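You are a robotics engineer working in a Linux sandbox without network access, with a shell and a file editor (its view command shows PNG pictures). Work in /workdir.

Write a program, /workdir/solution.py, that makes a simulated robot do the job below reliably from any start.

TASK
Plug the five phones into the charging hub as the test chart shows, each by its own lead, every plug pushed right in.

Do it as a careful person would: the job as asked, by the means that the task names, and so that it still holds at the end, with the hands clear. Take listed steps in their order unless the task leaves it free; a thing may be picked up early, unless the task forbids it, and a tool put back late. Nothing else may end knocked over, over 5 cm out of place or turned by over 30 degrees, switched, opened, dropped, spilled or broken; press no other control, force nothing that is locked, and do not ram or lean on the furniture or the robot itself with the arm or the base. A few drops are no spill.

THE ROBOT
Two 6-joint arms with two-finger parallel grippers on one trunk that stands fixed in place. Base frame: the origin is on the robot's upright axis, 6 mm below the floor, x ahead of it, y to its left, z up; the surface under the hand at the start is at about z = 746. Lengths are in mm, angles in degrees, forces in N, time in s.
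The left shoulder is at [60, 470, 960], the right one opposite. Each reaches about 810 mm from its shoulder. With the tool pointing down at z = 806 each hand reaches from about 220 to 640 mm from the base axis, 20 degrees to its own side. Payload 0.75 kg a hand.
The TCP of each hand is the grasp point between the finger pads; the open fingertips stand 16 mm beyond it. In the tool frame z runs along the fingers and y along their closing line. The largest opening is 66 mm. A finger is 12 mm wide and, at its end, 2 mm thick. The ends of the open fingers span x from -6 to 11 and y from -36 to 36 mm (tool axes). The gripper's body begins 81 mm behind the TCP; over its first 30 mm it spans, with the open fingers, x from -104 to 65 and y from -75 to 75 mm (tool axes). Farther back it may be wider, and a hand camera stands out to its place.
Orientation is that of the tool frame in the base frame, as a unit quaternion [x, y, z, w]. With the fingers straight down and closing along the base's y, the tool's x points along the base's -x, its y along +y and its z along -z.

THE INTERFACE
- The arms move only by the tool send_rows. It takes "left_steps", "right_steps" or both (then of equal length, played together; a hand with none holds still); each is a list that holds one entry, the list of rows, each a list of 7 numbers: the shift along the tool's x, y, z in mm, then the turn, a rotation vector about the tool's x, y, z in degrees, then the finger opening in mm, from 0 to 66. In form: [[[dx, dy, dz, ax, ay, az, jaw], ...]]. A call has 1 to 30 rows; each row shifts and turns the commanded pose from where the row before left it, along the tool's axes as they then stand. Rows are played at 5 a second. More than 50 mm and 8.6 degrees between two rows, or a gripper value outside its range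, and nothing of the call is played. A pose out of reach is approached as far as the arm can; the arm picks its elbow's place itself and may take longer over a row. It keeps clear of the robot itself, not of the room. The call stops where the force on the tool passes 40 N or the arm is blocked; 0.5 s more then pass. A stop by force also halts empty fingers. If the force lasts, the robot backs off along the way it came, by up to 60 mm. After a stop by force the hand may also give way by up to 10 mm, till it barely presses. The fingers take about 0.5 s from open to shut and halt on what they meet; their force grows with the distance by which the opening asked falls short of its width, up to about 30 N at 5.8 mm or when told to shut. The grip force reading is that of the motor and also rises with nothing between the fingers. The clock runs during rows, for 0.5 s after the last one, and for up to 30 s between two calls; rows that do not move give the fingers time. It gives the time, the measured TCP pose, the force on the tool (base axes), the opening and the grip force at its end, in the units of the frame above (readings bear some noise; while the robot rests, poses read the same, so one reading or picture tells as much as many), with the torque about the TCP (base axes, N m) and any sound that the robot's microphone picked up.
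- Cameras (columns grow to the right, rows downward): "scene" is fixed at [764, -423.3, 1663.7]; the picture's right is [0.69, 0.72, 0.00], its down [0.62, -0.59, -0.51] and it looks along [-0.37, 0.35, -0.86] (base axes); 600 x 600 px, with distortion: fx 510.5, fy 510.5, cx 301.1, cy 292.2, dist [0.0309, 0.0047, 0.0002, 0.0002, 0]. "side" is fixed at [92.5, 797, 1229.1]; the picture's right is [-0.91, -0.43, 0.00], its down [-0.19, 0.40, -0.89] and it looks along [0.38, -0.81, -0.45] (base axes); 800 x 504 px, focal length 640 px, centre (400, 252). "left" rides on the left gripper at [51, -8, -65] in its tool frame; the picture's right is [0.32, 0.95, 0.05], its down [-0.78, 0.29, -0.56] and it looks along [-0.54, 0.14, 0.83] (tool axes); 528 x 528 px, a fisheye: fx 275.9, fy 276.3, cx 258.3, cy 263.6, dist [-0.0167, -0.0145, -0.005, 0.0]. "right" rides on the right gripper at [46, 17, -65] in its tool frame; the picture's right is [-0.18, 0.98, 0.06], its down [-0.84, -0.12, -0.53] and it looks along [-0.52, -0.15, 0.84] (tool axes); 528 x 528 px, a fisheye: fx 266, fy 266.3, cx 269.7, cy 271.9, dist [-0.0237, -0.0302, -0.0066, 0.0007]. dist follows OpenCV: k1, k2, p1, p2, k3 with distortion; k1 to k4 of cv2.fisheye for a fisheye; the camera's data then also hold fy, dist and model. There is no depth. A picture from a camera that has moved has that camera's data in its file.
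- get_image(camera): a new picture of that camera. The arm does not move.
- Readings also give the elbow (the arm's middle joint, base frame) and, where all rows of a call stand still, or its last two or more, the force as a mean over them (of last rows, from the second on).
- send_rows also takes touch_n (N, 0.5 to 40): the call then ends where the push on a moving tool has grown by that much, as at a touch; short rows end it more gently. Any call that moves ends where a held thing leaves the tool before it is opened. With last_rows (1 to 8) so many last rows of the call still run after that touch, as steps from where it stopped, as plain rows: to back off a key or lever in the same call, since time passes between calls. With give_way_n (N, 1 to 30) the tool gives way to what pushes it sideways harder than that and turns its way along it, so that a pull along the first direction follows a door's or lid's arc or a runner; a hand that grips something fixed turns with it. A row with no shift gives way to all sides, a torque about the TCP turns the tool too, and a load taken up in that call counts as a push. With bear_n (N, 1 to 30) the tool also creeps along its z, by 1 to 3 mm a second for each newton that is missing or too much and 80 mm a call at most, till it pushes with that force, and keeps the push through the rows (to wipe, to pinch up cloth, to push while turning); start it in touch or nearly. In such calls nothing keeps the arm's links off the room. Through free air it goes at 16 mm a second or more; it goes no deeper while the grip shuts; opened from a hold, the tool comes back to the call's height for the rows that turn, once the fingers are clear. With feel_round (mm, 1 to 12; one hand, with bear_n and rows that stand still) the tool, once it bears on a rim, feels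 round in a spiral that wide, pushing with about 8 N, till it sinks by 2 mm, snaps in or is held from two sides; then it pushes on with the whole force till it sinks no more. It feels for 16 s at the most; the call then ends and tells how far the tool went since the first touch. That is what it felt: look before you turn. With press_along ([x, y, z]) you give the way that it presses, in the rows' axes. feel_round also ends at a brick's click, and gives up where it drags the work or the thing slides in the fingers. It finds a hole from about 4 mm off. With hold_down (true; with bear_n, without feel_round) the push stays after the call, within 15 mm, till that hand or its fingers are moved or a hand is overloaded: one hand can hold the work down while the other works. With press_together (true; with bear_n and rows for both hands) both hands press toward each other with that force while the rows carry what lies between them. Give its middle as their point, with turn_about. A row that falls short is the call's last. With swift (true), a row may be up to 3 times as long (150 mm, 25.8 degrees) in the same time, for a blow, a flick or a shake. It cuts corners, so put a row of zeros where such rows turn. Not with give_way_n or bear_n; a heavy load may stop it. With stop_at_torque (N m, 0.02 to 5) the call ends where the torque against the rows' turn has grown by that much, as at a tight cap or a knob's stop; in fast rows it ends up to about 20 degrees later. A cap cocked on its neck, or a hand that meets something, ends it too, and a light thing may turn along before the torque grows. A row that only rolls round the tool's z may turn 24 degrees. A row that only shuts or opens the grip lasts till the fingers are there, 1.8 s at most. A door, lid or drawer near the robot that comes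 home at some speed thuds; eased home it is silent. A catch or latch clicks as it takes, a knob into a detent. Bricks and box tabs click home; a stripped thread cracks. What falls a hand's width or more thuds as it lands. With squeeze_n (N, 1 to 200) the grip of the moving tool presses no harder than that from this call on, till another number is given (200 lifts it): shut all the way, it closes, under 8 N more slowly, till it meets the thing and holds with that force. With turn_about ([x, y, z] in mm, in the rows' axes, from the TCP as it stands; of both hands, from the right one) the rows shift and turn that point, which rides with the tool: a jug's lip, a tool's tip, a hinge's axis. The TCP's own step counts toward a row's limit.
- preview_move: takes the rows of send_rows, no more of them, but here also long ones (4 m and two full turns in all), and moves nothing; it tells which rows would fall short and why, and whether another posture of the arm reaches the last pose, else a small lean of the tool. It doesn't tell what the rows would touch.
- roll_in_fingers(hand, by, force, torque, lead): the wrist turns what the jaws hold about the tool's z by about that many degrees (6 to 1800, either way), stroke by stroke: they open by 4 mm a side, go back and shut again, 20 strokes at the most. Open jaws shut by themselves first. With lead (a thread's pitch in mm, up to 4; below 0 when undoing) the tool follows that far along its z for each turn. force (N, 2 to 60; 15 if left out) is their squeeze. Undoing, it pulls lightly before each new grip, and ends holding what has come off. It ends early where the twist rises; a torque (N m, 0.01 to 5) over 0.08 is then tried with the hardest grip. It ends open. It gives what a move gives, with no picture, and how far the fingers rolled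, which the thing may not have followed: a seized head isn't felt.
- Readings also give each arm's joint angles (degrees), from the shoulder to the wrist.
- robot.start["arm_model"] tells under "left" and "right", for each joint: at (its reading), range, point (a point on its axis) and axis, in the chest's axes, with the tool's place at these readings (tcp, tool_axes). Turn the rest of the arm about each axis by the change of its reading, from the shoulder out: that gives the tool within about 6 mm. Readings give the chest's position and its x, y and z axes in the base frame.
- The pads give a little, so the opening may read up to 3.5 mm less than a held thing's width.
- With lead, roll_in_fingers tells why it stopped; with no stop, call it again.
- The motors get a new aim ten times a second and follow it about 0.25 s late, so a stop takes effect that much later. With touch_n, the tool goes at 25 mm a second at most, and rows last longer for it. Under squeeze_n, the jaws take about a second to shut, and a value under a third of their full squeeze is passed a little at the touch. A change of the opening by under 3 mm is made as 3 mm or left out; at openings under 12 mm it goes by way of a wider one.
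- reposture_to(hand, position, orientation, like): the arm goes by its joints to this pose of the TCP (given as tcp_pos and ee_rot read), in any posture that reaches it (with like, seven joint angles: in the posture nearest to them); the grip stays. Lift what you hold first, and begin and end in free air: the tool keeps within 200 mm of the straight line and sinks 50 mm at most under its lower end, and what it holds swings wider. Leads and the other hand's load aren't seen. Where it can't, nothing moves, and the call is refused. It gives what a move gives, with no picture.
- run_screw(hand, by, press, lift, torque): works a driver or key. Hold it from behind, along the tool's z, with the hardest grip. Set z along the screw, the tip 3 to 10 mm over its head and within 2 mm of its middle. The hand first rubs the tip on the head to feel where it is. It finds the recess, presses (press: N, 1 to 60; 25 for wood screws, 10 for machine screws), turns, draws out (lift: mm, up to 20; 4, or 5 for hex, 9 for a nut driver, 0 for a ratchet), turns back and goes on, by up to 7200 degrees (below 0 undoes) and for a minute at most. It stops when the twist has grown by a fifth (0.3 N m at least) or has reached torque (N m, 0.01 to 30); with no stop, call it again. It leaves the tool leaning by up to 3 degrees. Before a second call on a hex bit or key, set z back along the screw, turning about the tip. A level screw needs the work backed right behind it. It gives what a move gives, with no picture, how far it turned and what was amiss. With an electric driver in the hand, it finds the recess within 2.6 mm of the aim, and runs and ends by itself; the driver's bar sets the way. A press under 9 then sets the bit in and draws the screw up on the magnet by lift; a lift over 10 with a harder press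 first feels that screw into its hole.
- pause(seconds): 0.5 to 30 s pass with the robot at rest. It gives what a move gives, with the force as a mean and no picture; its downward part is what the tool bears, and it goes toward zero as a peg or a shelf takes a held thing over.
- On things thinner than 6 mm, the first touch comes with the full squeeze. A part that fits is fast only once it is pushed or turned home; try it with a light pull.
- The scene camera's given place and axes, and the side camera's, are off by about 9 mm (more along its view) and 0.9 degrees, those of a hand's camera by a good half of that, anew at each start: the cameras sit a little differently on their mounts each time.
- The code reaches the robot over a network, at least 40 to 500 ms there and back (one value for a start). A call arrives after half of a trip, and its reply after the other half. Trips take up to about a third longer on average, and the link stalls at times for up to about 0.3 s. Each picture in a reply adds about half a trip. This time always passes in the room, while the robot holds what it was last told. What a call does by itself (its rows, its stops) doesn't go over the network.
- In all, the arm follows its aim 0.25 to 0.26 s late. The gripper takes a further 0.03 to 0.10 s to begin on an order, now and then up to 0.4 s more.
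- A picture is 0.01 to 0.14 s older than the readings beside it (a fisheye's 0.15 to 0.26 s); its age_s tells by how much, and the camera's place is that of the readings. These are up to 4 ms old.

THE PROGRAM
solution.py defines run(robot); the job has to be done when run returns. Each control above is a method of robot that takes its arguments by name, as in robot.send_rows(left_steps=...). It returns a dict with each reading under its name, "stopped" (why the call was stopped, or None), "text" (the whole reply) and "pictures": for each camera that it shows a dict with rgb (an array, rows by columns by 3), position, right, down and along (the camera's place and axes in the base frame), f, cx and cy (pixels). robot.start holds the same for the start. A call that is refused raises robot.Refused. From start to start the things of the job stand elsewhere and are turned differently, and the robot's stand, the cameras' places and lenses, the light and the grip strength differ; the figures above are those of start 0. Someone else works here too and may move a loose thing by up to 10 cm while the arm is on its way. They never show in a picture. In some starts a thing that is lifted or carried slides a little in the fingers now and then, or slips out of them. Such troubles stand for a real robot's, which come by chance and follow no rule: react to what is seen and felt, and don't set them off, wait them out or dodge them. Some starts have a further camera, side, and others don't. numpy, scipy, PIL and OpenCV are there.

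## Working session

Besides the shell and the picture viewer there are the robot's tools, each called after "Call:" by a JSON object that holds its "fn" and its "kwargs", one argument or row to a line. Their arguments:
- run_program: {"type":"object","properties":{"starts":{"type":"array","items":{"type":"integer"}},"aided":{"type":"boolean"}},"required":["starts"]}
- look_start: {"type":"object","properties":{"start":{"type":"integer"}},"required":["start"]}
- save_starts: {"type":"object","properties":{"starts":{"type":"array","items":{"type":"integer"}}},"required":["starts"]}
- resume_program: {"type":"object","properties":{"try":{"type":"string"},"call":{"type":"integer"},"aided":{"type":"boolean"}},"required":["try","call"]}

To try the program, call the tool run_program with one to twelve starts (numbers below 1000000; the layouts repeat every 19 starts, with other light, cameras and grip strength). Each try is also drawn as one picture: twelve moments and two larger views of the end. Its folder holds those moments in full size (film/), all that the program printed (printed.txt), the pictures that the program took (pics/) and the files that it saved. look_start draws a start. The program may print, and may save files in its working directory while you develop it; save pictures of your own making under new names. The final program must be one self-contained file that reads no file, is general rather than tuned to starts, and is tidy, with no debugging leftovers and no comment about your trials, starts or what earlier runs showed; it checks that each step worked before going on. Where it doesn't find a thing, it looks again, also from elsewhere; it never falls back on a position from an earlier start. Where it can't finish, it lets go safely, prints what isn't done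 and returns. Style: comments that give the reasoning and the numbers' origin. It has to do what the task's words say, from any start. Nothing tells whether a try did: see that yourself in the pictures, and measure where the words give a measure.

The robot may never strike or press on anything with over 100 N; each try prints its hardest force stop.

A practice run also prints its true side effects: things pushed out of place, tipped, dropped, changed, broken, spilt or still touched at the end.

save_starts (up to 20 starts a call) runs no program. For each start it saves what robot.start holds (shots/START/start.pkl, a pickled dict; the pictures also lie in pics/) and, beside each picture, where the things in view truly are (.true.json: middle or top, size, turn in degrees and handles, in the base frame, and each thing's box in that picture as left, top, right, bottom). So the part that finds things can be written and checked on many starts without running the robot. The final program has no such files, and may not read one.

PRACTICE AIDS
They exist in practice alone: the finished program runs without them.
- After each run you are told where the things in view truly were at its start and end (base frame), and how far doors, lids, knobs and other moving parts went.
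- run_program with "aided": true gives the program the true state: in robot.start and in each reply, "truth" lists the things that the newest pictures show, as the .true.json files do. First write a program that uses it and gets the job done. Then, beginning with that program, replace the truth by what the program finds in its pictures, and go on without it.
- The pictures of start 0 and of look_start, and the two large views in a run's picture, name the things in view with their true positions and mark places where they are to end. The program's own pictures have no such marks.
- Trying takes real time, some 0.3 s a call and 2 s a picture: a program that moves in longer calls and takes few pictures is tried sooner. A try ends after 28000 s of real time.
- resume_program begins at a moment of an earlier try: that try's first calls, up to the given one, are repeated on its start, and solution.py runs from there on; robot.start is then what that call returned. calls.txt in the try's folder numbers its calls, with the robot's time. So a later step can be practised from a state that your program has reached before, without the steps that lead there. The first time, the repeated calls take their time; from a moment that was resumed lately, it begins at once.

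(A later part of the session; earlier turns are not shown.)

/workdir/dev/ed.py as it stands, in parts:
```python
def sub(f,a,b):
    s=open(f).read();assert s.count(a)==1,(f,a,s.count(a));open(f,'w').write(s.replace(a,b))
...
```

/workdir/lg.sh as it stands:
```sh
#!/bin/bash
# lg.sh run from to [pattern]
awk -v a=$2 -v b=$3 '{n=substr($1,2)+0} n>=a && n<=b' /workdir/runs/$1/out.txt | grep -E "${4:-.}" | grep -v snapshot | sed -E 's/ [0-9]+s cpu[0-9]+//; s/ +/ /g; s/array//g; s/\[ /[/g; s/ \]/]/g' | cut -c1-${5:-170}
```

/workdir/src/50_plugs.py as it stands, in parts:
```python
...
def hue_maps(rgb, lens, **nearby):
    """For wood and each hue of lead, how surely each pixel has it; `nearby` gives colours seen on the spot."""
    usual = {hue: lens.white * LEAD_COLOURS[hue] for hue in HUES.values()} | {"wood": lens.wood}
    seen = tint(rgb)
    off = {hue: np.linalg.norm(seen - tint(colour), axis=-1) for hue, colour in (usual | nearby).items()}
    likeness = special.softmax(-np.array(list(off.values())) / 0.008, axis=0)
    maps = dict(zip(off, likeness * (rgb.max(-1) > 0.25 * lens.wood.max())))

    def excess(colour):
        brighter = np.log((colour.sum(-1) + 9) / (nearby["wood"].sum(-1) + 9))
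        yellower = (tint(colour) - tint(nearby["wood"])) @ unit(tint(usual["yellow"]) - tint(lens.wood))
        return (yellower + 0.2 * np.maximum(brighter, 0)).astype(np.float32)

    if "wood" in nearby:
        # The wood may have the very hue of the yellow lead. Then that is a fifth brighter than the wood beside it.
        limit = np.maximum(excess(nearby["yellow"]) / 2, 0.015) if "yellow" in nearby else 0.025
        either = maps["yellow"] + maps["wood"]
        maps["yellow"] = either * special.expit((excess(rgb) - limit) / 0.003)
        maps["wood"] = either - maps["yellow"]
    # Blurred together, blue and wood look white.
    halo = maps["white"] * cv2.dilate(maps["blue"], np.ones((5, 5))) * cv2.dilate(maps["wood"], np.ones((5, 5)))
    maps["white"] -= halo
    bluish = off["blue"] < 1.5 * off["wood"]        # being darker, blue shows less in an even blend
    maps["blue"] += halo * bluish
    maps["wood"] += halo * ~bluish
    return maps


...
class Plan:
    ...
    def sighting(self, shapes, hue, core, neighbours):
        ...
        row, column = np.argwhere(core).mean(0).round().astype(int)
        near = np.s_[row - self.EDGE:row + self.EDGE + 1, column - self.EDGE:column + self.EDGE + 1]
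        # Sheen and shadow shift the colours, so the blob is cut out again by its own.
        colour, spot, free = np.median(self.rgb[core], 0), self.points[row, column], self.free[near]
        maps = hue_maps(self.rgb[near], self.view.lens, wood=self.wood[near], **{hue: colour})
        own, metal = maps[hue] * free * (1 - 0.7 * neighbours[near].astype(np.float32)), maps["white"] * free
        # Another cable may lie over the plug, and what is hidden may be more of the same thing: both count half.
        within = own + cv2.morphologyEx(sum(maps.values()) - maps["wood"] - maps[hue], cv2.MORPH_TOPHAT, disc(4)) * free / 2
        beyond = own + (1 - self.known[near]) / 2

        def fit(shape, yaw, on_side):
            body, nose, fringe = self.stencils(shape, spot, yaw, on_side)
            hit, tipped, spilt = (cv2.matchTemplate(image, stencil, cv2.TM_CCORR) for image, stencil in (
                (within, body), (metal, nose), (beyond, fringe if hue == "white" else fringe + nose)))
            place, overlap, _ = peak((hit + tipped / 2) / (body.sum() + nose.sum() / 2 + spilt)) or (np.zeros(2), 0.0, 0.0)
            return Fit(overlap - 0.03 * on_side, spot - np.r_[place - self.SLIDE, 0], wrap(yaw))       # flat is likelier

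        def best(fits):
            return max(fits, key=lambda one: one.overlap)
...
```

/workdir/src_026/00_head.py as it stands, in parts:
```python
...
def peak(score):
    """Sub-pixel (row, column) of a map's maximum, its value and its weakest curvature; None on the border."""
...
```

```bash
cd /workdir && sed -n 1,330p src/70_job.py
```

```text
# ---------------------------------------------------------------- the job

# How far in front of its port a held plug is measured: there its tip shows against something plain.
STANDOFF = {"wide": 22.0, "slim": 48.0}
# Where to try in turn after meeting the rim (across, up). A nose goes in from up to about 1 mm off.
RETRIES = [(0, 0), (0, 0.9), (0, -0.9), (1.2, 0), (-1.2, 0), (0, 2), (0, -2)]
# One round of wiggling for each newton of push: force ahead, left and up, and torque about the upright (N m).
WIGGLE = np.array([[1, 0.3 * y, 0.35 * z, 0, 0, 0.025 * z] for y, z in
                   [(1, 0), (1, 1), (0, 1), (-1, 1), (-1, 0), (-1, -1), (0, -1), (1, -1), (0, 0), (0, 0)]])


class Plug:
    """One end of a lead and the port it belongs in."""

    def __init__(self, colour, shape, port):
        self.colour, self.hue, self.shape, self.port = colour, HUES[colour], shape, port
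        self.name = f"the {shape.kind} {colour} plug"
        self.mate = self.centre = self.shade = None
        self.yaw, self.gap, self.seated, self.dragged = 0.0, 0.0, False, False
        self.failures = self.rolls = 0

    def seated_centre(self):
        return self.port.centre - self.port.axes[:, 0] * self.shape.length / 2

    def likeness(self, sighting):
        """How well a sighting suits this plug by outline, shade and place; below 0 it is something else."""
        gain = (sighting.fits[self.shape].overlap - 0.52) / 0.02
        gain -= (np.log(sighting.shade / self.shade) / (0.15 if self.hue == "white" else 0.35)) ** 2
        if self.centre is not None:
            gain -= min(np.linalg.norm(sighting.centre - self.centre) / (120 if self.dragged else 50), 3.0) ** 2
        return gain

    def seen_as(self, sighting):
        _, self.centre, self.yaw = sighting.fits[self.shape]
        self.dragged = False


def pair_up(plugs, sightings):
    """Which sighting is which plug, for those that have one."""
    gains = np.array([[max(plug.likeness(one), 0.0) for one in sightings] for plug in plugs])
    return {plugs[i]: sightings[j] for i, j in zip(*linear_sum_assignment(-gains)) if gains[i, j] > 0}


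def strongest(sightings, count):
    """The places where most pictures agree on a plug, each with its best fits and its median shade."""
    places = []
    while sightings and len(places) < count:
        groups = [[other for other in sightings if np.linalg.norm(other.centre - one.centre) < 10] for one in sightings]
        group = max(groups, key=lambda group: sum((one.overlap - 0.5) ** 3 for one in group))
        fits = {shape: max((one.fits[shape] for one in group), key=lambda fit: fit.overlap) for shape in group[0].fits}
        places.append(Sighting(fits, np.median([one.shade for one in group])))
        sightings = [one for one in sightings if one not in group]
    return [place for place in places if place.overlap > 0.64]


class Job(Workshop):
    def __init__(self, robot):
        super().__init__(robot)
        self.plugs, self.shapes = [], []
        self.taken = self.hold = None       # the plug in hand as it was picked up, and as it was last seen

    # -------- finding plugs

    def on_bench(self, point):
        return np.r_[point[:2], self.bench.z + LYING]

    def plan(self, view, centre, reach):
        seated = [plug.seated_centre() + (CORNERS * [50, 24, 14]) @ plug.port.axes.T for plug in self.plugs if plug.seated]
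        return Plan(view, self.on_bench(centre), reach, self.station.solids() + seated)

    def look_down(self, target, yaw, distance, tilt=0):
        """From as steeply above as can be, and along `yaw` if possible, so that a plug hides nothing beside it."""
        radial = sorted((np.arctan2(*(target - arm.chain.points[1])[1::-1]) for arm in self.arms), key=abs)
        for farther, leans in ((0, (-10, 0)), (50, (-10, 0)), (0, (10, 20)), (50, (10, 20, 30, 40))):
            view = self.look_at(target, distance + farther, 15, [yaw, yaw / 2, 0.0] + radial, np.add(leans, tilt))
            if view:
                return view
        return None

    def sweep(self, first):
        """Pictures that between them cover the bench round the station, the nearest to `first` first."""
        spots = [self.station.at(x, side * y, LYING) for side in (1, -1) for x, y in
                 ((-110, 60), (-90, 200), (10, 210), (-50, 350), (80, 300), (190, 300), (60, 440), (200, 440), (120, 560))]
        for spot in sorted(spots, key=lambda spot: np.linalg.norm(spot - first)):
            view = abs(spot[1]) < 560 and self.look_down(spot, 0.0, 230)
            if view:
                yield self.plan(view, spot, 170)

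    def take_stock(self):
        """Find all ten plugs while they lie free. Of two colourless ones the brighter is the white one."""
        white = np.mean([arm.lens.white[1] / arm.lens.wood[1] for arm in self.arms])
        for plug in self.plugs:
            plug.shade = 1.05 * white * LEAD_COLOURS[plug.colour][1]
        plans = (self.plan(view, view.eye + 200 * view.axes[:, 2], 220) for view in self.bench.views[:2 * len(SURVEY)])
        further = self.sweep(self.station.at(200, 0, 0))
        sightings, found = {hue: [] for hue in HUES.values()}, {}
        while plans:
            for plan in plans:
                for hue, seen in sightings.items():
                    seen += plan.sightings(self.shapes, hue)
            found = {}
            for hue, seen in sightings.items():
                alike = [plug for plug in self.plugs if plug.hue == hue]
                found |= pair_up(alike, strongest(seen, len(alike)))
            plans = list(itertools.islice(further, len(found) < len(self.plugs)))
        for plug, sighting in found.items():
            print('stock', plug.name, sighting.centre, round(sighting.overlap, 2), round(float(sighting.shade / plug.shade), 2))  #DBG
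            plug.seen_as(sighting)
            plug.shade = sighting.shade

    def spot(self, plug, plan):
        """Note where this picture shows the plug and those like it; gives how well it fits, 0 if it is not there."""
        sightings = plan.sightings(self.shapes, plug.hue)
        found = pair_up([other for other in self.plugs if other.hue == plug.hue and not other.seated], sightings)
        print('spot', plug in found, [(*(round(f.overlap, 2) for f in o.fits.values()), round(float(o.shade / plug.shade), 2), *o.centre[:2].round().tolist(), round(np.degrees(o.fits[plug.shape].yaw))) for o in sightings])  #DBG
        for other, sighting in found.items():
            if other is plug or sighting.overlap > SURE:
                other.seen_as(sighting)
        return found[plug].overlap if plug in found else 0.0

    def close_in(self, plug):
        """Go from where the plug was last seen to a picture from right above it; None if it is not there."""
        sure = None
        for turned, tilt in ((0.0, 0), (0.8, 20), (-0.8, 20)):      # a cable may hide it from one side
            for _ in range(3):
                target, roughly = plug.centre, plug.dragged
                view = self.look_down(target, *((turned, 230) if roughly else (plug.yaw + turned, 165)), tilt)
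                plan = view and self.plan(view, target, 180)
                fit = plan and self.spot(plug, plan)
                if not fit:
                    break
                if np.linalg.norm(plug.centre - target) < 30 and not roughly:
                    return plan
                sure = plan if fit > SURE else None
        return sure

    def find(self, plug):
        """A fresh picture of the plug, wherever it lies now."""
        if plug.centre is not None and (plan := self.close_in(plug)):
            return plan
        for wide in self.sweep(plug.port.centre if plug.centre is None else plug.centre):
            fit = self.spot(plug, wide)
            if fit and ((plan := self.close_in(plug)) or fit > SURE):
                return plan or wide
        raise Trouble(f"{plug.name} was not found")

    # -------- planning

    def grasp(self, arm, shape, centre, yaw, lean, twist=0, roll=0):
        """Tool pose that takes a lying plug by its sides with the fingertips on the bench, and the hold it gives.

        Angles in degrees. Closing, the fingers turn the plug through a small `twist` or `roll`.
        """
        R = tool_axes(yaw + np.radians(twist), np.radians(lean), np.radians(roll))
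        tips = (FINGER[:4] + [0, shape.width / 2 + 3, 0])
        tips = np.r_[tips, tips * [1, -1, 1]] @ R.T
        p = np.r_[centre[:2] - tips.mean(0)[:2], centre[2] - LYING - tips[:, 2].min()]
        middle = (centre + (shape.height / 2 - LYING) * UP - p) @ R * [1, 0, 1]
        return p, R, Hold(arm, shape, middle, tool_axes(np.pi * (abs(twist) > 90), np.radians(lean)).T)

    def room_at_port(self, hold, port):
        """The arm's room for pushing the plug in as it is held; below 0 if that cannot be done."""
        poses = [hold.at_port(port, [x, 0, 0]) for x in (-STANDOFF[port.kind], hold.shape.nose + 4)]
        fingertip = ((FINGER[:4] - hold.centre) @ hold.axes)[:, 0].max()
        lean = np.degrees(np.arctan2(hold.axes[2, 0], -hold.axes[0, 0]))
        if not 8 < lean < 48 or fingertip > hold.shape.length / 2 - 2 or self.clearance(*poses[0], 30) < 2:
            return -90.0
        return min(hold.arm.chain.room(*pose) for pose in poses)

    def merit(self, p, R, hold, lean, twist, roll):
        """How good a grasp is; below 0 if the arm does not reach or the hand would touch the station."""
        gap = min(self.clearance(p + height * UP, R, hold.shape.width + 12) for height in (0, 30))
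        room = -90.0 if gap < 2 else min(hold.arm.chain.room(p + height * UP, R) for height in (0, 40))
        skew = abs((twist + 90) % 180 - 90)
        return -1.0 if room < 1.5 else 50 + min(room, 8) + min(gap, 8) - 0.2 * abs(lean - 31) - 0.6 * (skew + abs(roll))

    def direct_grasp(self, plug):
        """The best grasp after which the same hand can push the plug in; None if there is none."""
        options = []
        for arm, lean in itertools.product(self.arms, (31, 25, 37, 19, 13)):
            room = self.room_at_port(self.grasp(arm, plug.shape, plug.centre, plug.yaw, lean)[2], plug.port)
            for twist in (0, 10, -10, 20, -20) if room > 5 else ():
                grasp = self.grasp(arm, plug.shape, plug.centre, plug.yaw, lean, twist)
                merit = self.merit(*grasp, lean, twist, 0)
                if merit > 0:
                    options.append((merit + min(room, 12), grasp))
        return max(options, key=lambda option: option[0], default=(0, None))[1]

    def resting_places(self, plug, hold, roll=0):
        """Where this hand can lay the plug so that a direct grasp follows, the handiest first.

        Gives the plug's middle and yaw there and the tool's pose, which may be rolled about the plug (degrees).
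        """
        bend = plug.centre - 200 * heading(plug.yaw)[:, 0]     # the cable will trail toward about here
        options = []
        for x, y, yaw in itertools.product(range(270, 600, 30), range(-450, 430, 30), np.radians(range(-75, 76, 25))):
            centre = self.on_bench([x, y])
            local = self.station.local(centre)
            in_front = abs(local[1]) < 170 and local[0] > -85      # seated plugs stand out 45 mm from the hub
            taut = plug.mate.seated and np.linalg.norm(centre - plug.mate.port.centre) > 330
            if not in_front and not taut and self.station.clearance(centre[None]) > 55:
                trail = np.arctan2(*(centre - bend)[1::-1])
                effort = (np.linalg.norm(centre - plug.centre) + 0.7 * np.linalg.norm(centre - plug.port.centre)
                          + 40 * abs(wrap(yaw - trail)) + 25 * yaw ** 2 + max(0, 310 - x))
                options.append((effort, centre, yaw))
        takers = [(arm, lean) for arm in self.arms for lean in (31, 19)
                  if self.room_at_port(self.grasp(arm, plug.shape, plug.centre, 0.0, lean)[2], plug.port) > 5]
        for _, centre, yaw in sorted(options, key=lambda option: option[0]):
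            # Rolled, the lower finger needs room to open.
            p, R = hold.tool_pose(centre + UP * (8 if roll else 1), heading(yaw) @ turn([np.radians(roll), 0, 0]))
            # The stiff cable may turn the plug once it is let go, so the next grasp needs some leeway.
            if self.clearance(p, R, 30) > 4 and hold.arm.chain.room(p, R) > 3 and any(
                    all(self.merit(*self.grasp(arm, plug.shape, centre, yaw + turned, lean), 31, 0, 0) > 63
                        for turned in (-0.35, 0.35)) for arm, lean in takers):
                yield centre, yaw, p, R

    def fetching_grasp(self, plug):
        """The best of all grasps that can bring the plug to a resting place."""
        options = []
        for arm, lean, twist, flip, roll in itertools.product(
                self.arms, (45, 40, 30, 20, 10, 0, -10, -20, -30), (0, 13, -13, 26, -26), (0, 180), (0, 12, -12, 24, -24)):
            grasp = self.grasp(arm, plug.shape, plug.centre, plug.yaw, lean, twist + flip, roll)
            options.append((self.merit(*grasp, lean, twist, roll) - flip / 60, grasp))
        for merit, grasp in sorted(options, key=lambda option: -option[0])[:8]:
            if merit > 0 and next(self.resting_places(plug, grasp[2]), None):
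                return grasp
        raise Trouble(f"{plug.name} lies out of reach")

    # -------- handling

    @staticmethod
    def finger_gaps(plug, plan):
        """How far to the plug's left and right a fingertip may come down without enclosing a neighbour."""
        axes, gaps = heading(plug.yaw), []
        for outward in (axes[:, 1], -axes[:, 1]):
            points = plane_grid(plug.centre + (plug.shape.width / 2 + 9) * outward, outward, axes[:, 0], 6, 7, 1.0)
            bare = cv2.remap(plan.maps["wood"] + 1 - plan.known, plan.cells(points).astype(np.float32), None, cv2.INTER_LINEAR)
            free = 3 + np.r_[bare.mean(0)[1:] < 0.75, True].argmax()
            gaps.append(np.clip(free / 2 - 1, 3.0, 6.0))
        return gaps

    def take(self, plug, grasp, left=5.0, right=5.0):
        """Grip the plug; True if it is held fit for pushing: not on its side, and not just by its upper half."""
        p, R, hold = grasp
        arm, shape, axes = hold.arm, plug.shape, heading(plug.yaw)
        p = p + axes[:, 1] * (left - right) / 2
        opening = shape.width + left + right + 18 * abs(R[:, 1] @ axes[:, 0])
        arm.grip(opening, rows=1)
        aim = p.copy()
        for _ in range(3):
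            arm.move(aim + 11 * UP, R, step=6)
            miss = (arm.p - p) @ axes[:, :2]
            print('   above', (arm.p - p) @ axes)  #DBG
            if abs(miss[0]) < 2.5 and abs(miss[1]) < 0.4 * min(left, right):
                break
            aim -= 0.6 * axes[:, :2] @ miss
            arm.move(aim + 22 * UP, R, step=10)
        for _ in range(3):
            aim[2] -= 1.0
            arm.move(aim, R, step=4, free=False)
            high = arm.p[2] - p[2]
            if not 1.0 < high < CABLE + 2:
                break
        if high > CABLE + 2:
            # A finger stands on a neighbouring plug. Opening draws that aside.
            print('NOTE blocked', (arm.p - p) @ axes, arm.force)  #DBG
            arm.grip(opening + 16, rows=5)
            arm.move(p + 35 * UP, R, step=12)
            raise Trouble(f"{plug.name} is hemmed in")
        arm.grip(0, rows=5)
        print('   shut', (arm.p - p) @ axes, arm.width, round(shape.width, 1))  #DBG
        flat, on_side = (-2.4 < arm.width - size < 0.2 for size in (shape.width, shape.height))     # the pads give 1 mm
        if not (flat or on_side):
            if abs(arm.width + 1 - plug.mate.shape.width) < 1 and not plug.mate.seated:
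                plug.centre, plug.mate.centre = plug.mate.centre, plug.centre       # it is the other end
            arm.grip(max(opening, arm.width + 4))
            arm.move(p + 35 * UP, R, step=12)
            raise Trouble(f"{plug.name} was not gripped cleanly")
        hold.centre += (p - arm.p) @ R * [1, 0, 1]
        self.taken = self.hold = hold
        return flat and arm.p[2] - p[2] < 2.5

    def pick(self, plug, grasp, plan):
        p, R, hold = grasp
        left, right = self.finger_gaps(plug, plan)
        # The fingers come down shut and open only just above the plug, so that no arching cable gets between them.
        self.travel(hold.arm, p + heading(plug.yaw) @ [0, (left - right) / 2, 24], R, height=80, jaw=1)
        below = self.plan(hold.arm.look(), plug.centre, 0)
        middle = np.s_[Plan.HALF + 2:-Plan.HALF - 2, Plan.HALF + 2:-Plan.HALF - 2]
        print('pick', hold.arm.side, 'gaps', left, right, 'hue', np.array([below.maps[plug.hue][middle].mean(), below.known[middle].mean()]), 'z', R[:, 2] @ heading(plug.yaw), 'q', np.degrees(hold.arm.q).round())  #DBG
        if below.maps["wood"][middle].mean() > 0.7:
            raise Trouble(f"{plug.name} has been moved")
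        flat = self.take(plug, grasp, left, right)
        hold.arm.move(p + 35 * UP, R, step=12)
        return flat

    def carry(self, plug, p, R, height):
        """Round the front of the rack and the hub, so that the trailing cable is not laid over them."""
        arm, station, mate = self.hold.arm, self.station, plug.mate
        (_, hub), (_, rack) = station.boxes()
        here, there = station.local(arm.p), station.local(p)
        posts = [(x, side * y) for side in (1, -1) for x, y in ((5, rack[1] + 30), (-70, hub[1] + 10))]
        by = [station.at(x, y, 0) for x, y in sorted(posts, key=lambda post: post[1] * np.sign(there[1] - here[1]))
              if min(here[1], there[1]) < y < max(here[1], there[1])
              and x < here[0] + (there[0] - here[0]) * (y - here[1]) / (there[1] - here[1])]
        if not mate.seated and mate.centre is not None:
            behind = mate.centre - self.on_bench(p)
            mate.centre = self.on_bench(p) + behind * min(1.0, 400 / np.linalg.norm(behind))       # the cable's reach
            mate.dragged = True
        self.travel(arm, p, R, height, by, step=22)
        if arm.width < 4:
            raise Trouble(f"{plug.name} slipped out of the fingers")

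    def let_go(self):
        arm, self.hold = self.hold.arm, None
        arm.relax()
        arm.grip(max(arm.width + 11, 18))
        arm.move(arm.p + 15 * UP - 25 * arm.R[:, 2], arm.R, step=12)

    def put_down(self, plug):
        """On bare wood. A plug held by its faces is tilted well past its tipping point, so that it falls flat."""
        hold, arm = self.taken, self.hold.arm
        rolls = [0]
        if arm.width < plug.shape.height + 1:
            plug.rolls += 1             # the cable's twist may roll it back; then the other way is due
            rolls = np.array([48, 40, -48, -40]) * (-1) ** plug.rolls
        for roll in rolls:
            places = list(itertools.islice(self.resting_places(plug, hold, roll), 40))
            if places:
                break
```

```bash
cd /workdir && sed -n 330,600p src/70_job.py; cat dev/harness.py
```

```text
                break
        else:
            raise Trouble(f"there is no place to lay {plug.name} down")
        self.carry(plug, places[0][2] + 60 * UP, places[0][3], 70)
        view = arm.look()
        rgb = blur(view.rgb.astype(np.float32), 0.7)
        maps = hue_maps(rgb, view.lens, wood=local_wood(rgb, view.lens, view.unblocked()))
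        bare = np.where(view.unblocked(), maps["wood"] + 0.7 * maps[plug.hue], np.float32(0.8))
        bare = [view.sample(bare, plane_grid(centre, *heading(yaw).T[:2], 30, 24, 1.0)).mean() for centre, yaw, *_ in places]
        centre, yaw, p, R = places[np.argmax(np.array(bare) - 0.001 * np.arange(len(places)))]
        print('NOTE put down', plug.name, centre, round(np.degrees(yaw)), roll, round(float(max(bare)), 2))  #DBG
        self.carry(plug, p + 12 * UP, R, 0)
        arm.move(p, R, step=6, free=False)
        plug.centre, plug.yaw = centre, yaw
        self.let_go()

    def tip_in(self, port):
        arm = self.hold.arm
        return (arm.p + arm.R @ self.hold.tip - port.centre) @ port.axes

    def line_up(self, port, across):
        """Bring the tip into the port's mouth. The joints stick, so a miss is mended by a fresh run-up."""
        hold, aim = self.hold, np.array(across, float)
        for allowed in (0.6, 0.7, 0.8, 1.0, np.inf):
            hold.arm.move(*hold.at_port(port, [-12, *aim]), step=5)
            hold.arm.move(*hold.at_port(port, [-1.3, *aim]), step=2.5)
            miss = self.tip_in(port)[1:] - across
            print('   lined', self.tip_in(port))  #DBG
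            if np.abs(miss).max() < allowed:
                return
            aim -= 0.5 * miss

    def bear(self, port, tip, loads, lead):
        """With the tip at this place, exert loads given in the port's axes; gives where the tip has got to."""
        hold = self.hold
        hold.arm.press(*hold.at_port(port, tip), hold.tip, (loads.reshape(-1, 3) @ port.axes.T).reshape(-1, 6), lead)
        print('   push', round(loads[0, 0]), self.tip_in(port), hold.arm.force @ port.axes, hold.arm.width)  #DBG
        return self.tip_in(port)

    def push(self, port, across):
        """Push ever harder along the port's axis, till the plug has snapped in and goes no farther.

        The arm's friction leaves side forces of some newtons that cannot be felt but jam the nose; wiggling
        takes them through zero.
        """
        arm, home = self.hold.arm, self.hold.shape.nose
        lead, snaps = arm.order - arm.q, arm.snaps
        mouth = [2.5, *across]
        tip = self.bear(port, mouth, 0 * WIGGLE[-2:], lead)
        depths = [tip[0]]
        for force in (3, 6, 9, 12, 15, 18, 21, 24, 27, 30):
            snapped = arm.snaps > snaps
            # Against the rim, the tip gives less than a millimetre from 3 to 12 N; a harder push would buckle there.
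            on_rim = force > 12 and not snapped and depths[-1] - depths[1] < 0.14 * force
            if on_rim or tip[0] > home + 4 or np.linalg.norm(tip[1:] - across) > 4:
                break
            loads = force * WIGGLE[0 if force > 6 and not snapped else -2:]
            tip = self.bear(port, tip if tip[0] > 1.7 else mouth, loads, lead)
            depths.append(tip[0])
            if snapped and depths[-1] - depths[-2] < 0.5:
                break

    def withdraw(self, port):
        """Straight back out, pulling harder if the nose sticks."""
        arm = self.hold.arm
        arm.relax()
        for force in (4, 8, 12, 17, 23):
            if self.tip_in(port)[0] > 3 and arm.width > 4:
                self.bear(port, self.tip_in(port), -force * WIGGLE[-2:], arm.at_ease() - arm.q)
        arm.move(*self.hold.at_port(port, [-STANDOFF[port.kind], *np.clip(self.tip_in(port)[1:], -3, 3)]), step=4)

    def seat(self, plug, across):
        """Push, and let go if the plug was heard to snap in; else draw back."""
        arm, snaps = self.hold.arm, self.hold.arm.snaps
        try:
            self.push(plug.port, across)
        finally:
            plug.seated = arm.snaps > snaps
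        if plug.seated:
            arm.asides.append(np.clip(self.tip_in(plug.port)[1], -2, 2))
            self.let_go()
        else:
            print('NOTE missed', plug.name, across, self.tip_in(plug.port))  #DBG
            self.withdraw(plug.port)
        return plug.seated

    def insert(self, plug):
        port, arm = plug.port, self.hold.arm
        # When the arm sets off from rest, its soft first joint trails the others, and the tip by about 0.6 mm.
        aside = sum(arm.asides) / (len(arm.asides) + 0.4) + 0.6 * arm.sign
        for across in np.add(RETRIES, [aside, 0]):
            measured, clarity = self.hold.measured(arm.look(), plug.hue)
            if clarity > CLEAR:
                self.hold = measured
            elif plug.failures < 2:
                raise Trouble(f"{plug.name} cannot be made out between the fingers")
            slid = np.linalg.norm(self.hold.centre - self.taken.centre) > 6
            if slid or abs(arm.width + 1 - plug.shape.width) > 1.5 or self.room_at_port(self.hold, port) < 1.5:
                raise Trouble(f"{plug.name} has shifted in the fingers")
            self.line_up(port, across)
            if self.seat(plug, across):
                return
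        port.doubtful = True
        raise Trouble(f"{plug.name} does not go into {port.name}")

    def push_again(self, plug, gap):
        """Grip a plug that stands partly out of its port, and push it home."""
        port = plug.port
        plug.centre = plug.seated_centre() + port.axes @ [-gap, 0, LYING - plug.shape.height / 2]
        plug.yaw = port.yaw
        grasp = self.direct_grasp(plug)
        if not grasp:
            raise Trouble(f"{plug.name} cannot be gripped at {port.name}")
        self.travel(grasp[2].arm, grasp[0] + 24 * UP, grasp[1], height=110, jaw=1)
        self.take(plug, grasp)
        if not self.seat(plug, self.tip_in(port)[1:]):
            self.insert(plug)

    def connect(self, plug):
        """Pick the plug up and push it in; if no hand can do both, first lay it where and how one can."""
        port, gap, plug.gap = plug.port, plug.gap, 0.0
        if gap:
            return self.push_again(plug, gap)
        if port.doubtful:
            port.doubtful = False
            self.remap_port(port, [])
        for _ in range(5):
            plan = self.find(plug)
            direct = self.direct_grasp(plug)
            if self.pick(plug, direct or self.fetching_grasp(plug), plan) and direct:
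                height = port.centre[2] - self.bench.z + 50
                self.carry(plug, *self.hold.at_port(port, [-STANDOFF[port.kind], 0, 0]), height)
                return self.insert(plug)
            self.put_down(plug)
        raise Trouble(f"{plug.name} does not stay where it can be taken")

    def recover(self, plug):
        """After a mishap: lay down what is still held, and lift the hands."""
        if self.hold:
            arm = self.hold.arm
            plug.centre = self.on_bench(arm.p + arm.R @ self.hold.centre)
            plug.yaw = np.arctan2(*(arm.R @ self.hold.axes)[1::-1, 0])
            plug.dragged = arm.width < 4
            try:
                if not (plug.seated or plug.dragged):
                    if np.linalg.norm(self.tip_in(plug.port)) < 12:
                        self.withdraw(plug.port)
                    self.put_down(plug)
            finally:
                if self.hold:
                    self.let_go()
        for arm in self.arms:
            if arm.p[2] < self.bench.z + 40:
                arm.move(arm.p + 35 * UP, arm.R, step=12)

    def check(self, plug):
        """Look whether a plug is still right in, for a cable that was caught since may have drawn it out."""
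        port, gaps = plug.port, []
        for swing, lean in ((0, 0), (-35, 10), (35, 10), (0, 25)):
            yaws = port.yaw + np.radians(swing + np.array([0, 10, -10]))
            view = self.look_at(plug.seated_centre(), 125, 22, yaws, (lean, lean + 10, lean + 20))
            if view:
                home = Hold(None, plug.shape, (plug.seated_centre() - view.tcp) @ view.tool, view.tool.T @ port.axes)
                seen, clarity = home.measured(view, plug.hue, in_port=True)
                # A picture fixes the sight line well and the distance poorly; the port's height settles that.
                line = view.tcp + view.tool @ seen.centre - view.eye
                middle = view.eye + line * (port.centre[2] - view.eye[2]) / line[2]
                print('gap', plug.name, (plug.seated_centre() - middle) @ port.axes)  #DBG
                if clarity > CLEAR:
                    gaps.append((plug.seated_centre() - middle) @ port.axes[:, 0])
                    if gaps[-1] < 1.0:          # as near to flush as a picture can tell
                        return
        if len(gaps) > 1:
            plug.seated, plug.gap = False, np.median(gaps)
        else:
            view = self.view_port(port, 0)
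            plug.seated = not view or port.sight(view, [3, 3])[1] < PLAIN
            plug.centre, plug.dragged = self.on_bench(port.centre - 120 * port.axes[:, 0]), True
        plug.failures += not plug.seated
        print('NOTE check', plug.name, plug.seated, gaps)  #DBG

    # -------- the whole

    def prepare(self):
        self.calibrate()
        self.find_station()
        self.map_ports()
        self.shapes = [Shape(self.station.hub[0]), Shape(self.station.phones[0])]
        for colour, *ports in self.read_wiring():
            wide, slim = (Plug(colour, shape, port) for shape, port in zip(self.shapes, ports))
            wide.mate, slim.mate = slim, wide
            self.plugs += [wide, slim]
        self.take_stock()

    def urgency(self, plug):
        """Lead by lead, as a half-plugged one arches over its neighbours, and from the middle outward."""
        if plug.centre is None:
            return -100 - 40 * plug.failures
        side, mate = np.sign(self.station.local(plug.centre)[1]), plug.mate
        wide, slim = (plug, mate) if plug.shape.kind == "wide" else (mate, plug)
        # Carried across its own other end, a plug twists the cable, which then rolls or rears up.
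        across_mate = not mate.seated and mate.centre is not None and side * (
            (plug.centre - mate.centre) @ (heading(plug.yaw) + heading(mate.yaw))[:, 1]) > 0
        # A phone's cable would hang in the way to a hub port right below it.
        in_the_way = any(abs((other.port.centre - slim.port.centre) @ slim.port.axes[:, 1]) < 20
                         for other in self.plugs[::2] if not other.seated)
        return (10 * mate.seated - side * self.station.local(wide.port.centre)[1] / 50 - 5 * in_the_way
                - 15 * (across_mate or in_the_way and plug is slim) - 40 * (plug.failures // 2))

    def open_ends(self):
        return [plug for plug in self.plugs if not plug.seated and plug.failures < 6]

    def work(self):
        while self.open_ends():
            plug = max(self.open_ends(), key=self.urgency)
            snapshot(self); print('=====', plug.name)  #DBG
            for step in (self.connect, self.recover, self.recover):
                try:
                    step(plug)
                    break
                except Trouble as trouble:
                    print(f"Trying again: {trouble}.")
            plug.failures += not plug.seated
            if not self.open_ends():
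                snapshot(self); print('===== check')  #DBG
                for plug in sorted(self.plugs, key=lambda plug: plug.port.centre[1]):
                    if plug.seated:
                        self.check(plug)


def run(robot):
    job = Job(robot)
    try:
        job.prepare()
        job.work()
    except Trouble as trouble:
        print(f"Stopping: {trouble}.")
    for arm in job.arms:
        try:
            job.park(arm)
        except Trouble as trouble:
            print(f"Not parked: {trouble}.")
    left = [plug.name for plug in job.plugs if not plug.seated]
    if left or not job.plugs:
        print("Not plugged in: " + (", ".join(left) or "any lead") + ".")
    else:
        print("All five phones are plugged in as the chart shows.")


# ---- development harness
import pickle as _pk, sys as _sys, time as _time, types as _types, traceback as _tb, os as _os
np.set_printoptions(suppress=True, linewidth=200, precision=2)
_mod = _types.ModuleType('sol'); _sys.modules['sol'] = _mod
for _k, _v in list(globals().items()):
    if isinstance(_v, type) and _v.__module__ == __name__: _v.__module__ = 'sol'; setattr(_mod, _k, _v)
class _Rob:
    def __init__(s, r):
        s.r = r; s.start = r.start; s.Refused = r.Refused; s.f = open('log.pkl', 'wb'); _pk.dump(('start', {}, dict(r.start)), s.f); s.n = 0; s.t = 0; s.truth = {t['name']: t for t in r.start.get('truth') or []}
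    def __getattr__(s, k):
        def call(**kw):
            s.n += 1
            try: o = getattr(s.r, k)(**kw)
            except s.Refused as e:
                print('REFUSED', k, e); _pk.dump((k, kw, str(e)), s.f); raise
            s.t = o.get('time_s', s.t)
            for t in o.get('truth') or []: s.truth[t['name']] = t
            ex = [l for l in o['text'].split('\n') if not l.startswith(('time_s', 'left_', 'right_', 'chest', 'left joints', 'right joints', 'head pan', 'taken', 'stops so far'))]
            if ex and k != 'preview_move': print('   ROBOT:', ex)
            o2 = dict(o); o2['pictures'] = {c: {a: b for a, b in p.items() if a != 'rgb'} for c, p in o['pictures'].items()}
            for c, p in o['pictures'].items(): o2['pictures'][c]['png'] = cv2.imencode('.png', p['rgb'], [cv2.IMWRITE_PNG_COMPRESSION, 1])[1]
            _pk.dump((k, kw, o2), s.f); s.f.flush()
            return o
        return call
ROB = None
def print(*a):
    import builtins; builtins.print(f'[{ROB.n} {ROB.t:.0f}s cpu{_time.process_time():.0f}]' if ROB else '', *a, flush=True)
class _P(_pk.Pickler):
    def persistent_id(s, o): return 'rob' if o is ROB else None
class _U(_pk.Unpickler):
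    def persistent_load(s, i): return ROB
def snapshot(o):
    with open(f'snap_{ROB.n}.pkl', 'wb') as f: _P(f).dump(o)
    print('snapshot', ROB.n)
def restore(p): return _U(open(p, 'rb')).load()
_run = run
def run(robot):
    global ROB
    _sys.stdout = open('out.txt', 'w', buffering=1); ROB = _Rob(robot)
    try: _run(ROB)
    except BaseException: print(_tb.format_exc()); _sys.stderr.write('CRASH ' + _tb.format_exc()[-300:])
_measured = Hold.measured
def _logged(self, view, *a, **k):
    out = _measured(self, view, *a, **k)
    with open('fits.pkl', 'ab') as f:
        _P(f).dump(dict(n=ROB.n, shape=self.shape, centre=self.centre, axes=self.axes, args=a, out=(out[0].centre, out[0].axes, out[1]), q=view.q, side=view.side, by=_sys._getframe(1).f_code.co_name))
    return out
Hold.measured = _logged
```

```bash
cd /workdir && cat src/30_ports.py | sed -n 95,207p; cat dev/ed.py dev/t35.py dev/t36.py; ls runs | tail -20
```

```text
    """Indices of five peaks of a map that follow each other at equal steps, roughly along one of its axes."""
    spots = np.argwhere((score == cv2.dilate(score, np.ones((11, 11)))) & (score > least))
    spots = spots[np.argsort(-score[tuple(spots.T)])[:40]]
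    best = None
    for first, last in itertools.permutations(spots, 2):
        along = last - first
        if along[axis] > 2 * abs(along[1 - axis]) and pitches[0] < np.hypot(*along) / 4 < pitches[1]:
            gaps = np.linalg.norm(np.linspace(first, last, 5)[:, None] - spots, axis=-1)
            chosen = spots[gaps.argmin(1)]
            if gaps.min(1).max() < slack and score[tuple(chosen.T)].min() > least:
                best, least = chosen, score[tuple(chosen.T)].min()
    return best


class Chart:
    """The card that leans behind the rack; its frame is at the middle one of its five phone icons."""

    LEAN = np.radians(30)

    def __init__(self, icon, yaw, span=(-145, 310)):
        self.icon, self.yaw, self.span = icon, yaw, span
        self.axes = heading(yaw) @ turn([0, self.LEAN, 0])

    def grid(self, half_width, half_height, step):
        return plane_grid(self.icon, -self.axes[:, 1], self.axes[:, 2], half_width, half_height, step)

    def clearance(self, points):
        x, y, z = ((points - self.icon) @ self.axes).T
        return np.max([-x - 10, self.span[0] - y, y - self.span[1], z - 200], 0).min()


class Station:
    """The hub with the rack of phones and the chart behind it.

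    Its frame stands on the bench under the middle port, x into the hub. The sizes here were measured in the
    pictures; they only say where to look and what to keep clear of, as each port is then triangulated.
    """

    HUB_TOP, HUB_PORT_HEIGHT, DIGIT_SETBACK = 39.0, 24.8, 15.0
    PHONE_SETBACK, PHONE_PORT_HEIGHT = 66.0, 69.2

    def __init__(self, views, bench_z):
        scale = rack = 0.97     # the middle of their range
        for _ in range(2):
            digits = self.find_digits(views, bench_z + scale * self.HUB_TOP)
            along = digits[0] - digits[-1]
            scale = np.linalg.norm(along) / 4 / PITCH["wide"]
        self.yaw = np.arctan2(-along[0], along[1])
        self.origin = np.r_[digits.mean(0)[:2], bench_z] - scale * self.DIGIT_SETBACK * self.axes[:, 0]
        self.hub, self.phones = [], []
        for k in range(5):
            centre = self.at(0, scale * (2 - k) * PITCH["wide"], scale * self.HUB_PORT_HEIGHT)
            self.hub.append(Port(f"hub port {k + 1}", "wide", scale, centre, self.yaw))
            centre = self.at(self.PHONE_SETBACK, rack * (2 - k) * PITCH["slim"], rack * self.PHONE_PORT_HEIGHT)
            self.phones.append(Port(f"phone {k + 1}", "slim", rack, centre, self.yaw))
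        self.chart = Chart(self.at(340, 0, 178), self.yaw, span=(-330, 330))        # roughly, until it is read

    @property
    def axes(self):
        return heading(self.yaw)

    def at(self, x, y, z):
        return self.origin + self.axes @ [x, y, z]

    def local(self, points):
        return (points - self.origin) @ self.axes

    @staticmethod
    def find_digits(views, z):
        """The five numbers on the hub, from the left: white spots on black, in a row at equal steps."""
        step = 2.0
        points = plane_grid(np.array([480.0, 0, z]), np.array([0, -1.0, 0]), np.array([1.0, 0, 0]), 520, 220, step)
        rgb, weight = mosaic(views, points)
        ground = cv2.morphologyEx(rgb.max(-1), cv2.MORPH_OPEN, np.ones((9, 9)))
        ground = cv2.dilate(ground, np.ones((9, 9)))
        white = rgb.min(-1)
        score = (blur(white, 2.0) - blur(white, 6.0)) * (ground < 0.6 * np.median(rgb[weight > 0].max(-1)))
        row = row_of_five(score, 5.0, (44 / step, 66 / step), axis=1, slack=3.2)
        if row is None:
            raise Trouble("the hub was not found")
        return points[row[:, 0], row[:, 1]]

    def settle(self):
        """Take the frame from the triangulated ports, and move the ports not seen yet into line with them."""
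        for row in (self.hub, self.phones):
            known = [k for k in range(5) if row[k].sightings]
            if len(known) >= 2:
                step, first = np.polyfit(known, [row[k].centre for k in known], 1)
                for k, port in enumerate(row):
                    port.yaw, port.scale = np.arctan2(step[0], -step[1]), np.linalg.norm(step) / PITCH[port.kind]
                    if k not in known:
                        port.centre = first + k * step
        self.yaw = self.hub[2].yaw
        self.origin[:2] = self.hub[2].centre[:2]

    def boxes(self):
        """Opposite corners of the hub and of the rack, from the spacing and height of their ports."""
        hub, phones = (self.local(np.array([port.centre for port in row])) for row in (self.hub, self.phones))
        (_, y, z), pitch = hub[2], (hub[0, 1] - hub[4, 1]) / 4
        yield np.array([[0, y - 2.5 * pitch, 0], [0.95 * pitch, y + 2.5 * pitch, 1.58 * z]])
        (x, y, z), pitch = phones[2], (phones[0, 1] - phones[4, 1]) / 4
        yield np.array([[x - 4, y - 2.56 * pitch, 0], [x + 1.85 * pitch, y + 2.56 * pitch, z + 8]])

    def solids(self):
        return [self.origin + ((low + high) / 2 + CORNERS * (high - low)) @ self.axes.T for low, high in self.boxes()]

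    def clearance(self, points):
        """Least distance of the points from hub, rack and chart."""
        local = self.local(points)
        return min(self.chart.clearance(points),
                   *(np.maximum(low - local, local - high).max(1).min() for low, high in self.boxes()))


def sub(f,a,b):
    s=open(f).read();assert s.count(a)==1,(f,a,s.count(a));open(f,'w').write(s.replace(a,b))
def between(f,a,b,new):
    s=open(f).read();i=s.index(a);j=s.index(b,i);open(f,'w').write(s[:i]+new+s[j:])
H,A,V,O,C,P,L,J=('/workdir/src/'+n+'.py' for n in'00_head 10_arm 20_view 30_ports 40_chart 50_plugs 60_looking 70_job'.split())
# draw sightings: t35.py run:n ...
from replay import *
import time
S=load_src();ims=[];lab=[];last=None
for a in sys.argv[1:]:
    run,n=a.split(':');n=int(n)
    if run!=last:w,rob=world(S,run,0);last=run
    v=views_of(S,rob,w.arms,n,n)[0];t0=time.time()
    c=v.on_level(v.project((v.eye+v.tool@[-.26,0,1])[None]),w.bench.z+4)[0]
    pl=S.Plan(v,c,80,w.station.solids());im=cv2.resize(gam(pl.rgb),None,fx=2,fy=2,interpolation=cv2.INTER_CUBIC);o=[]
    for hue in['red','blue','yellow','white']:
        for s in pl.sightings(w.shapes,hue):
            sh=max(s.fits,key=lambda k:s.fits[k].overlap);f=s.fits[sh]
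            for part in(0,3):cv2.polylines(im,[cv2.convexHull((pl.cells(f.centre+sh.corners[part]@S.heading(f.yaw).T)*2+1).astype(np.int32))],True,(0,255,0) if sh.kind=='wide' else(255,0,255))
            o.append(hue[0]+'%.2f/%.2f'%tuple(f.overlap for f in s.fits.values()))
    print(a,*o,round(time.time()-t0,1));ims.append(im[70:-70,70:-70].copy());lab.append(a)
mont(ims,4,'/workdir/v/a.png',1,lab)
# detection over the calibration views against the stock
from replay import *
import time
S=load_src();ims=[];lab=[]
for run in sys.argv[1:]:
    w,rob=world(S,run,0);R={p:[] for p in w.plugs}
    for k,t in {'026_start31':{7:(451,358,16)},'026_start35':{6:(646,213,-76),7:(618,221,-35)}}.get(run,{}).items():w.plugs[k].centre=w.on_bench(t);w.plugs[k].yaw=np.radians(t[2])
    pass;bad=[];t0=time.time()
    for i,v in enumerate(w.bench.views[:28]):
        pl=w.plan(v,v.eye+200*v.axes[:,2],220)
        for hue in os.environ.get('HUES','red blue yellow white').split():
            ss=pl.sightings(w.shapes,hue);P=[p for p in w.plugs if p.hue==hue and p.centre is not None]
            for p in P:
                c=pl.cells(p.centre).astype(int)
                if c.min()<55 or c.max()>len(pl.free)-55 or pl.free[c[1]-20:c[1]+20,c[0]-20:c[0]+20].mean()<.95:continue
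                m=[s for s in ss if np.linalg.norm(s.centre-p.centre)<12]
                R[p].append([m[0].fits[p.shape].overlap,m[0].fits[p.shape].overlap-m[0].fits[p.mate.shape].overlap,abs(S.wrap(m[0].fits[p.shape].yaw-p.yaw))>.3] if m else [np.nan]*3)
            for s in ss:
                if min(np.linalg.norm(s.centre-p.centre) for p in P)>=12:
                    bad.append((round(s.overlap,2),hue[0],i))
                    if s.overlap>.58:c=pl.cells(s.centre).astype(int);ims.append(cv2.resize(gam(pl.rgb[c[1]-40:c[1]+40,c[0]-40:c[0]+40]),(160,160)));lab.append(str(bad[-1]))
    A=np.concatenate([R[p] for p in R if R[p]])
    print(run,round((time.time()-t0)/28,2),len(A),'missed',{p.name[4:-5]:int(np.isnan(R[p])[:,0].sum()) for p in R if np.isnan(R[p]).any()},'fit',np.nanpercentile(A[:,0],[0,5,50]),'margin',np.nanpercentile(A[:,1],[0,5,50]),'flip',np.nansum(A[:,2]),'false',len(bad),sorted(bad)[::-1][:3])
if ims:mont(ims[:30],10,'/workdir/v/a.png',1,lab[:30])
021_start23
021_start29
022_start19
022_start20
022_start22
022_start24
022_start25
022_start26
023_start19
023_start25
024_start25
025_start26
026_start27
026_start28
026_start30
026_start31
026_start32
026_start33
026_start34
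026_start35
```

```bash
cd /workdir/dev && nproc && (timeout 250 python3 t36.py 026_start27 026_start30 026_start33 > /tmp/before.txt 2>&1; cat /tmp/before.txt) && python3 - <<'E'
from ed import *
sub(P,"return (yellower + 0.2 * np.maximum(brighter, 0)).astype(np.float32)","return (yellower + np.maximum(0.15 * brighter, 0.06 * brighter)).astype(np.float32)")
sub(P,"if \"yellow\" in nearby else 0.025","if \"yellow\" in nearby else 0.022")
sub(P,"""            place, overlap, _ = peak((hit + tipped / 2) / (body.sum() + nose.sum() / 2 + spilt)) or (np.zeros(2), 0.0, 0.0)
""","""            shared = hit + np.minimum(2 * tipped, nose.sum())       # the metal mirrors the wood, so half will do
            place, overlap, _ = peak(shared / (body.sum() + nose.sum() + spilt)) or (np.zeros(2), 0.0, 0.0)
""")
E
timeout 300 python3 t36.py 026_start27 026_start30 026_start33 026_start31 026_start35
```

```text
2
026_start27 1.28 63 missed {} fit [0.68 0.74 0.82] margin [0.01 0.04 0.12] flip 0.0 false 23 [(0.59, 'y', 21), (0.58, 'w', 14), (0.58, 'w', 8)]
026_start30 0.74 52 missed {} fit [0.63 0.69 0.79] margin [-0.07 -0.    0.1 ] flip 1.0 false 16 [(0.6, 'y', 2), (0.59, 'y', 2), (0.57, 'w', 23)]
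026_start33 1.43 78 missed {'wide yellow': 1} fit [0.66 0.71 0.82] margin [-0.03 -0.01  0.08] flip 1.0 false 31 [(0.59, 'y', 27), (0.59, 'y', 10), (0.58, 'y', 9)]
026_start27 1.2 63 missed {} fit [0.65 0.69 0.84] margin [-0.01  0.01  0.13] flip 0.0 false 18 [(0.61, 'w', 14), (0.6, 'w', 8), (0.57, 'y', 0)]
026_start30 0.69 52 missed {} fit [0.65 0.67 0.82] margin [-0.05  0.    0.11] flip 0.0 false 12 [(0.61, 'w', 23), (0.59, 'w', 10), (0.57, 'w', 19)]
026_start33 1.3 78 missed {} fit [0.67 0.69 0.85] margin [-0.01  0.    0.08] flip 0.0 false 24 [(0.6, 'w', 16), (0.59, 'w', 17), (0.57, 'w', 2)]
026_start31 1.23 62 missed {'slim blue': 1} fit [0.66 0.71 0.85] margin [-0.09  0.03  0.11] flip 0.0 false 33 [(0.66, 'w', 1), (0.63, 'w', 5), (0.61, 'w', 13)]
026_start35 1.09 63 missed {'slim yellow': 1} fit [0.5  0.56 0.82] margin [-0.03  0.    0.11] flip 5.0 false 29 [(0.62, 'y', 7), (0.62, 'y', 4), (0.62, 'w', 2)]
```

View /workdir/v/a.png

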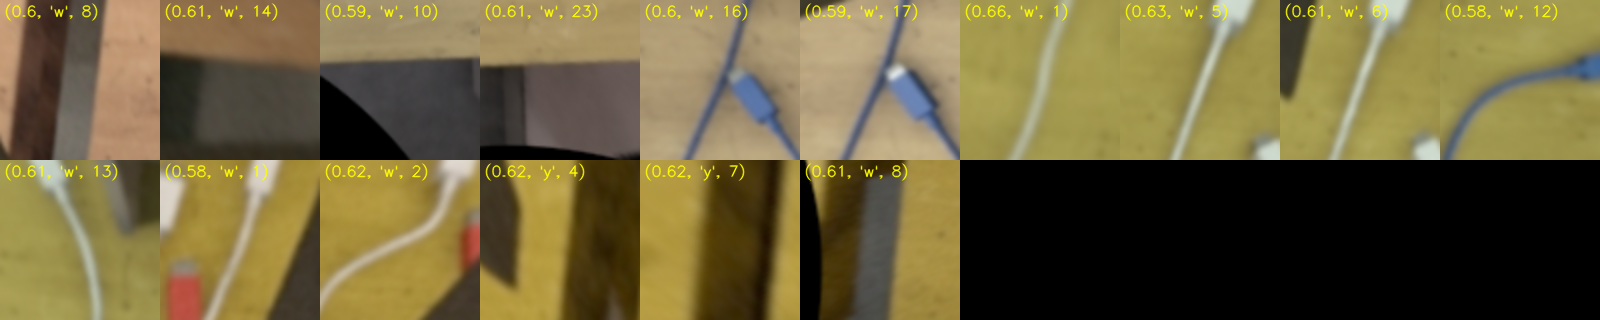

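```bash
cd /workdir/dev && python3 - <<'E'
from ed import *
sub(P,"""            shared = hit + np.minimum(2 * tipped, nose.sum())       # the metal mirrors the wood, so half will do
            place, overlap, _ = peak(shared / (body.sum() + nose.sum() + spilt)) or (np.zeros(2), 0.0, 0.0)
""","""            shared = hit + telling * np.minimum(2 * telling * tipped, nose.sum())
            place, overlap, _ = peak(shared / (body.sum() + telling * nose.sum() + spilt)) or (np.zeros(2), 0.0, 0.0)
""")
sub(P,"""        beyond = own + (1 - self.known[near]) / 2
""","""        beyond = own + (1 - self.known[near]) / 2
        telling = 0.5 if hue == "white" else 1.0        # a white cable that runs on looks like a nose, too
""")
E
timeout 300 python3 t36.py 026_start31 026_start35; cd ..; ./lg.sh 026_start30 280 345 'NOTE|Trying|pick|shut|====|spot' 150
```

```text
026_start31 1.24 62 missed {'slim blue': 1} fit [0.66 0.71 0.84] margin [-0.09  0.03  0.1 ] flip 0.0 false 28 [(0.66, 'w', 1), (0.63, 'w', 5), (0.6, 'w', 13)]
026_start35 1.07 63 missed {'slim yellow': 1} fit [0.5  0.56 0.8 ] margin [-0.03  0.    0.11] flip 4.0 false 22 [(0.62, 'y', 7), (0.62, 'y', 4), (0.61, 'w', 2)]
[299] ===== the slim red plug
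[302] spot True [(0.86, 0.75, 0.84, 673.0, 308.0, 33), (0.71, 0.86, 1.01, 667.0, 268.0, -24)]
[302] Trying again: the slim red plug lies out of reach.
[302] ===== the slim red plug
[304] spot True [(0.86, 0.74, 0.85, 673.0, 308.0, 31), (0.73, 0.87, 1.04, 668.0, 268.0, -24)]
[304] Trying again: the slim red plug lies out of reach.
[304] ===== the wide grey plug
[308] spot True [(0.68, 0.81, 0.85, 642.0, -301.0, -27), (0.72, 0.6, 0.86, 600.0, -224.0, -31)]
[311] pick right gaps 6.0 6.0 hue [0.99 1.] z [-0.17 0.2 -0.96] q [19. 59. 45. 16. 74. -137.]
[315] shut [1.58 0.73 0.44] 15.9 16.4
[318] NOTE put down the wide grey plug [570. -270. 752.92] 50 0 1.0
[327] spot True [(0.75, 0.86, 0.89, 632.0, -306.0, -20), (0.78, 0.61, 0.87, 553.0, -271.0, 150)]
[330] pick right gaps 6.0 6.0 hue [0.99 0.99] z [0.33 -0. -0.95] q [16. 59. 48. 14. 87. -137.]
[334] shut [1.5 0.54 -0.27] 16.8 16.4
[336] Trying again: the wide grey plug was not gripped cleanly.
[336] ===== the wide grey plug
[339] spot True [(0.69, 0.86, 0.87, 632.0, -307.0, -21), (0.74, 0.58, 0.8, 553.0, -269.0, 156)]
[341] pick right gaps 6.0 6.0 hue [1. 1.] z [0.33 0. -0.95] q [17. 61. 44. 13. 91. -142.]
[345] shut [-2.35 -1.43 -0.22] 17.4 16.4
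```

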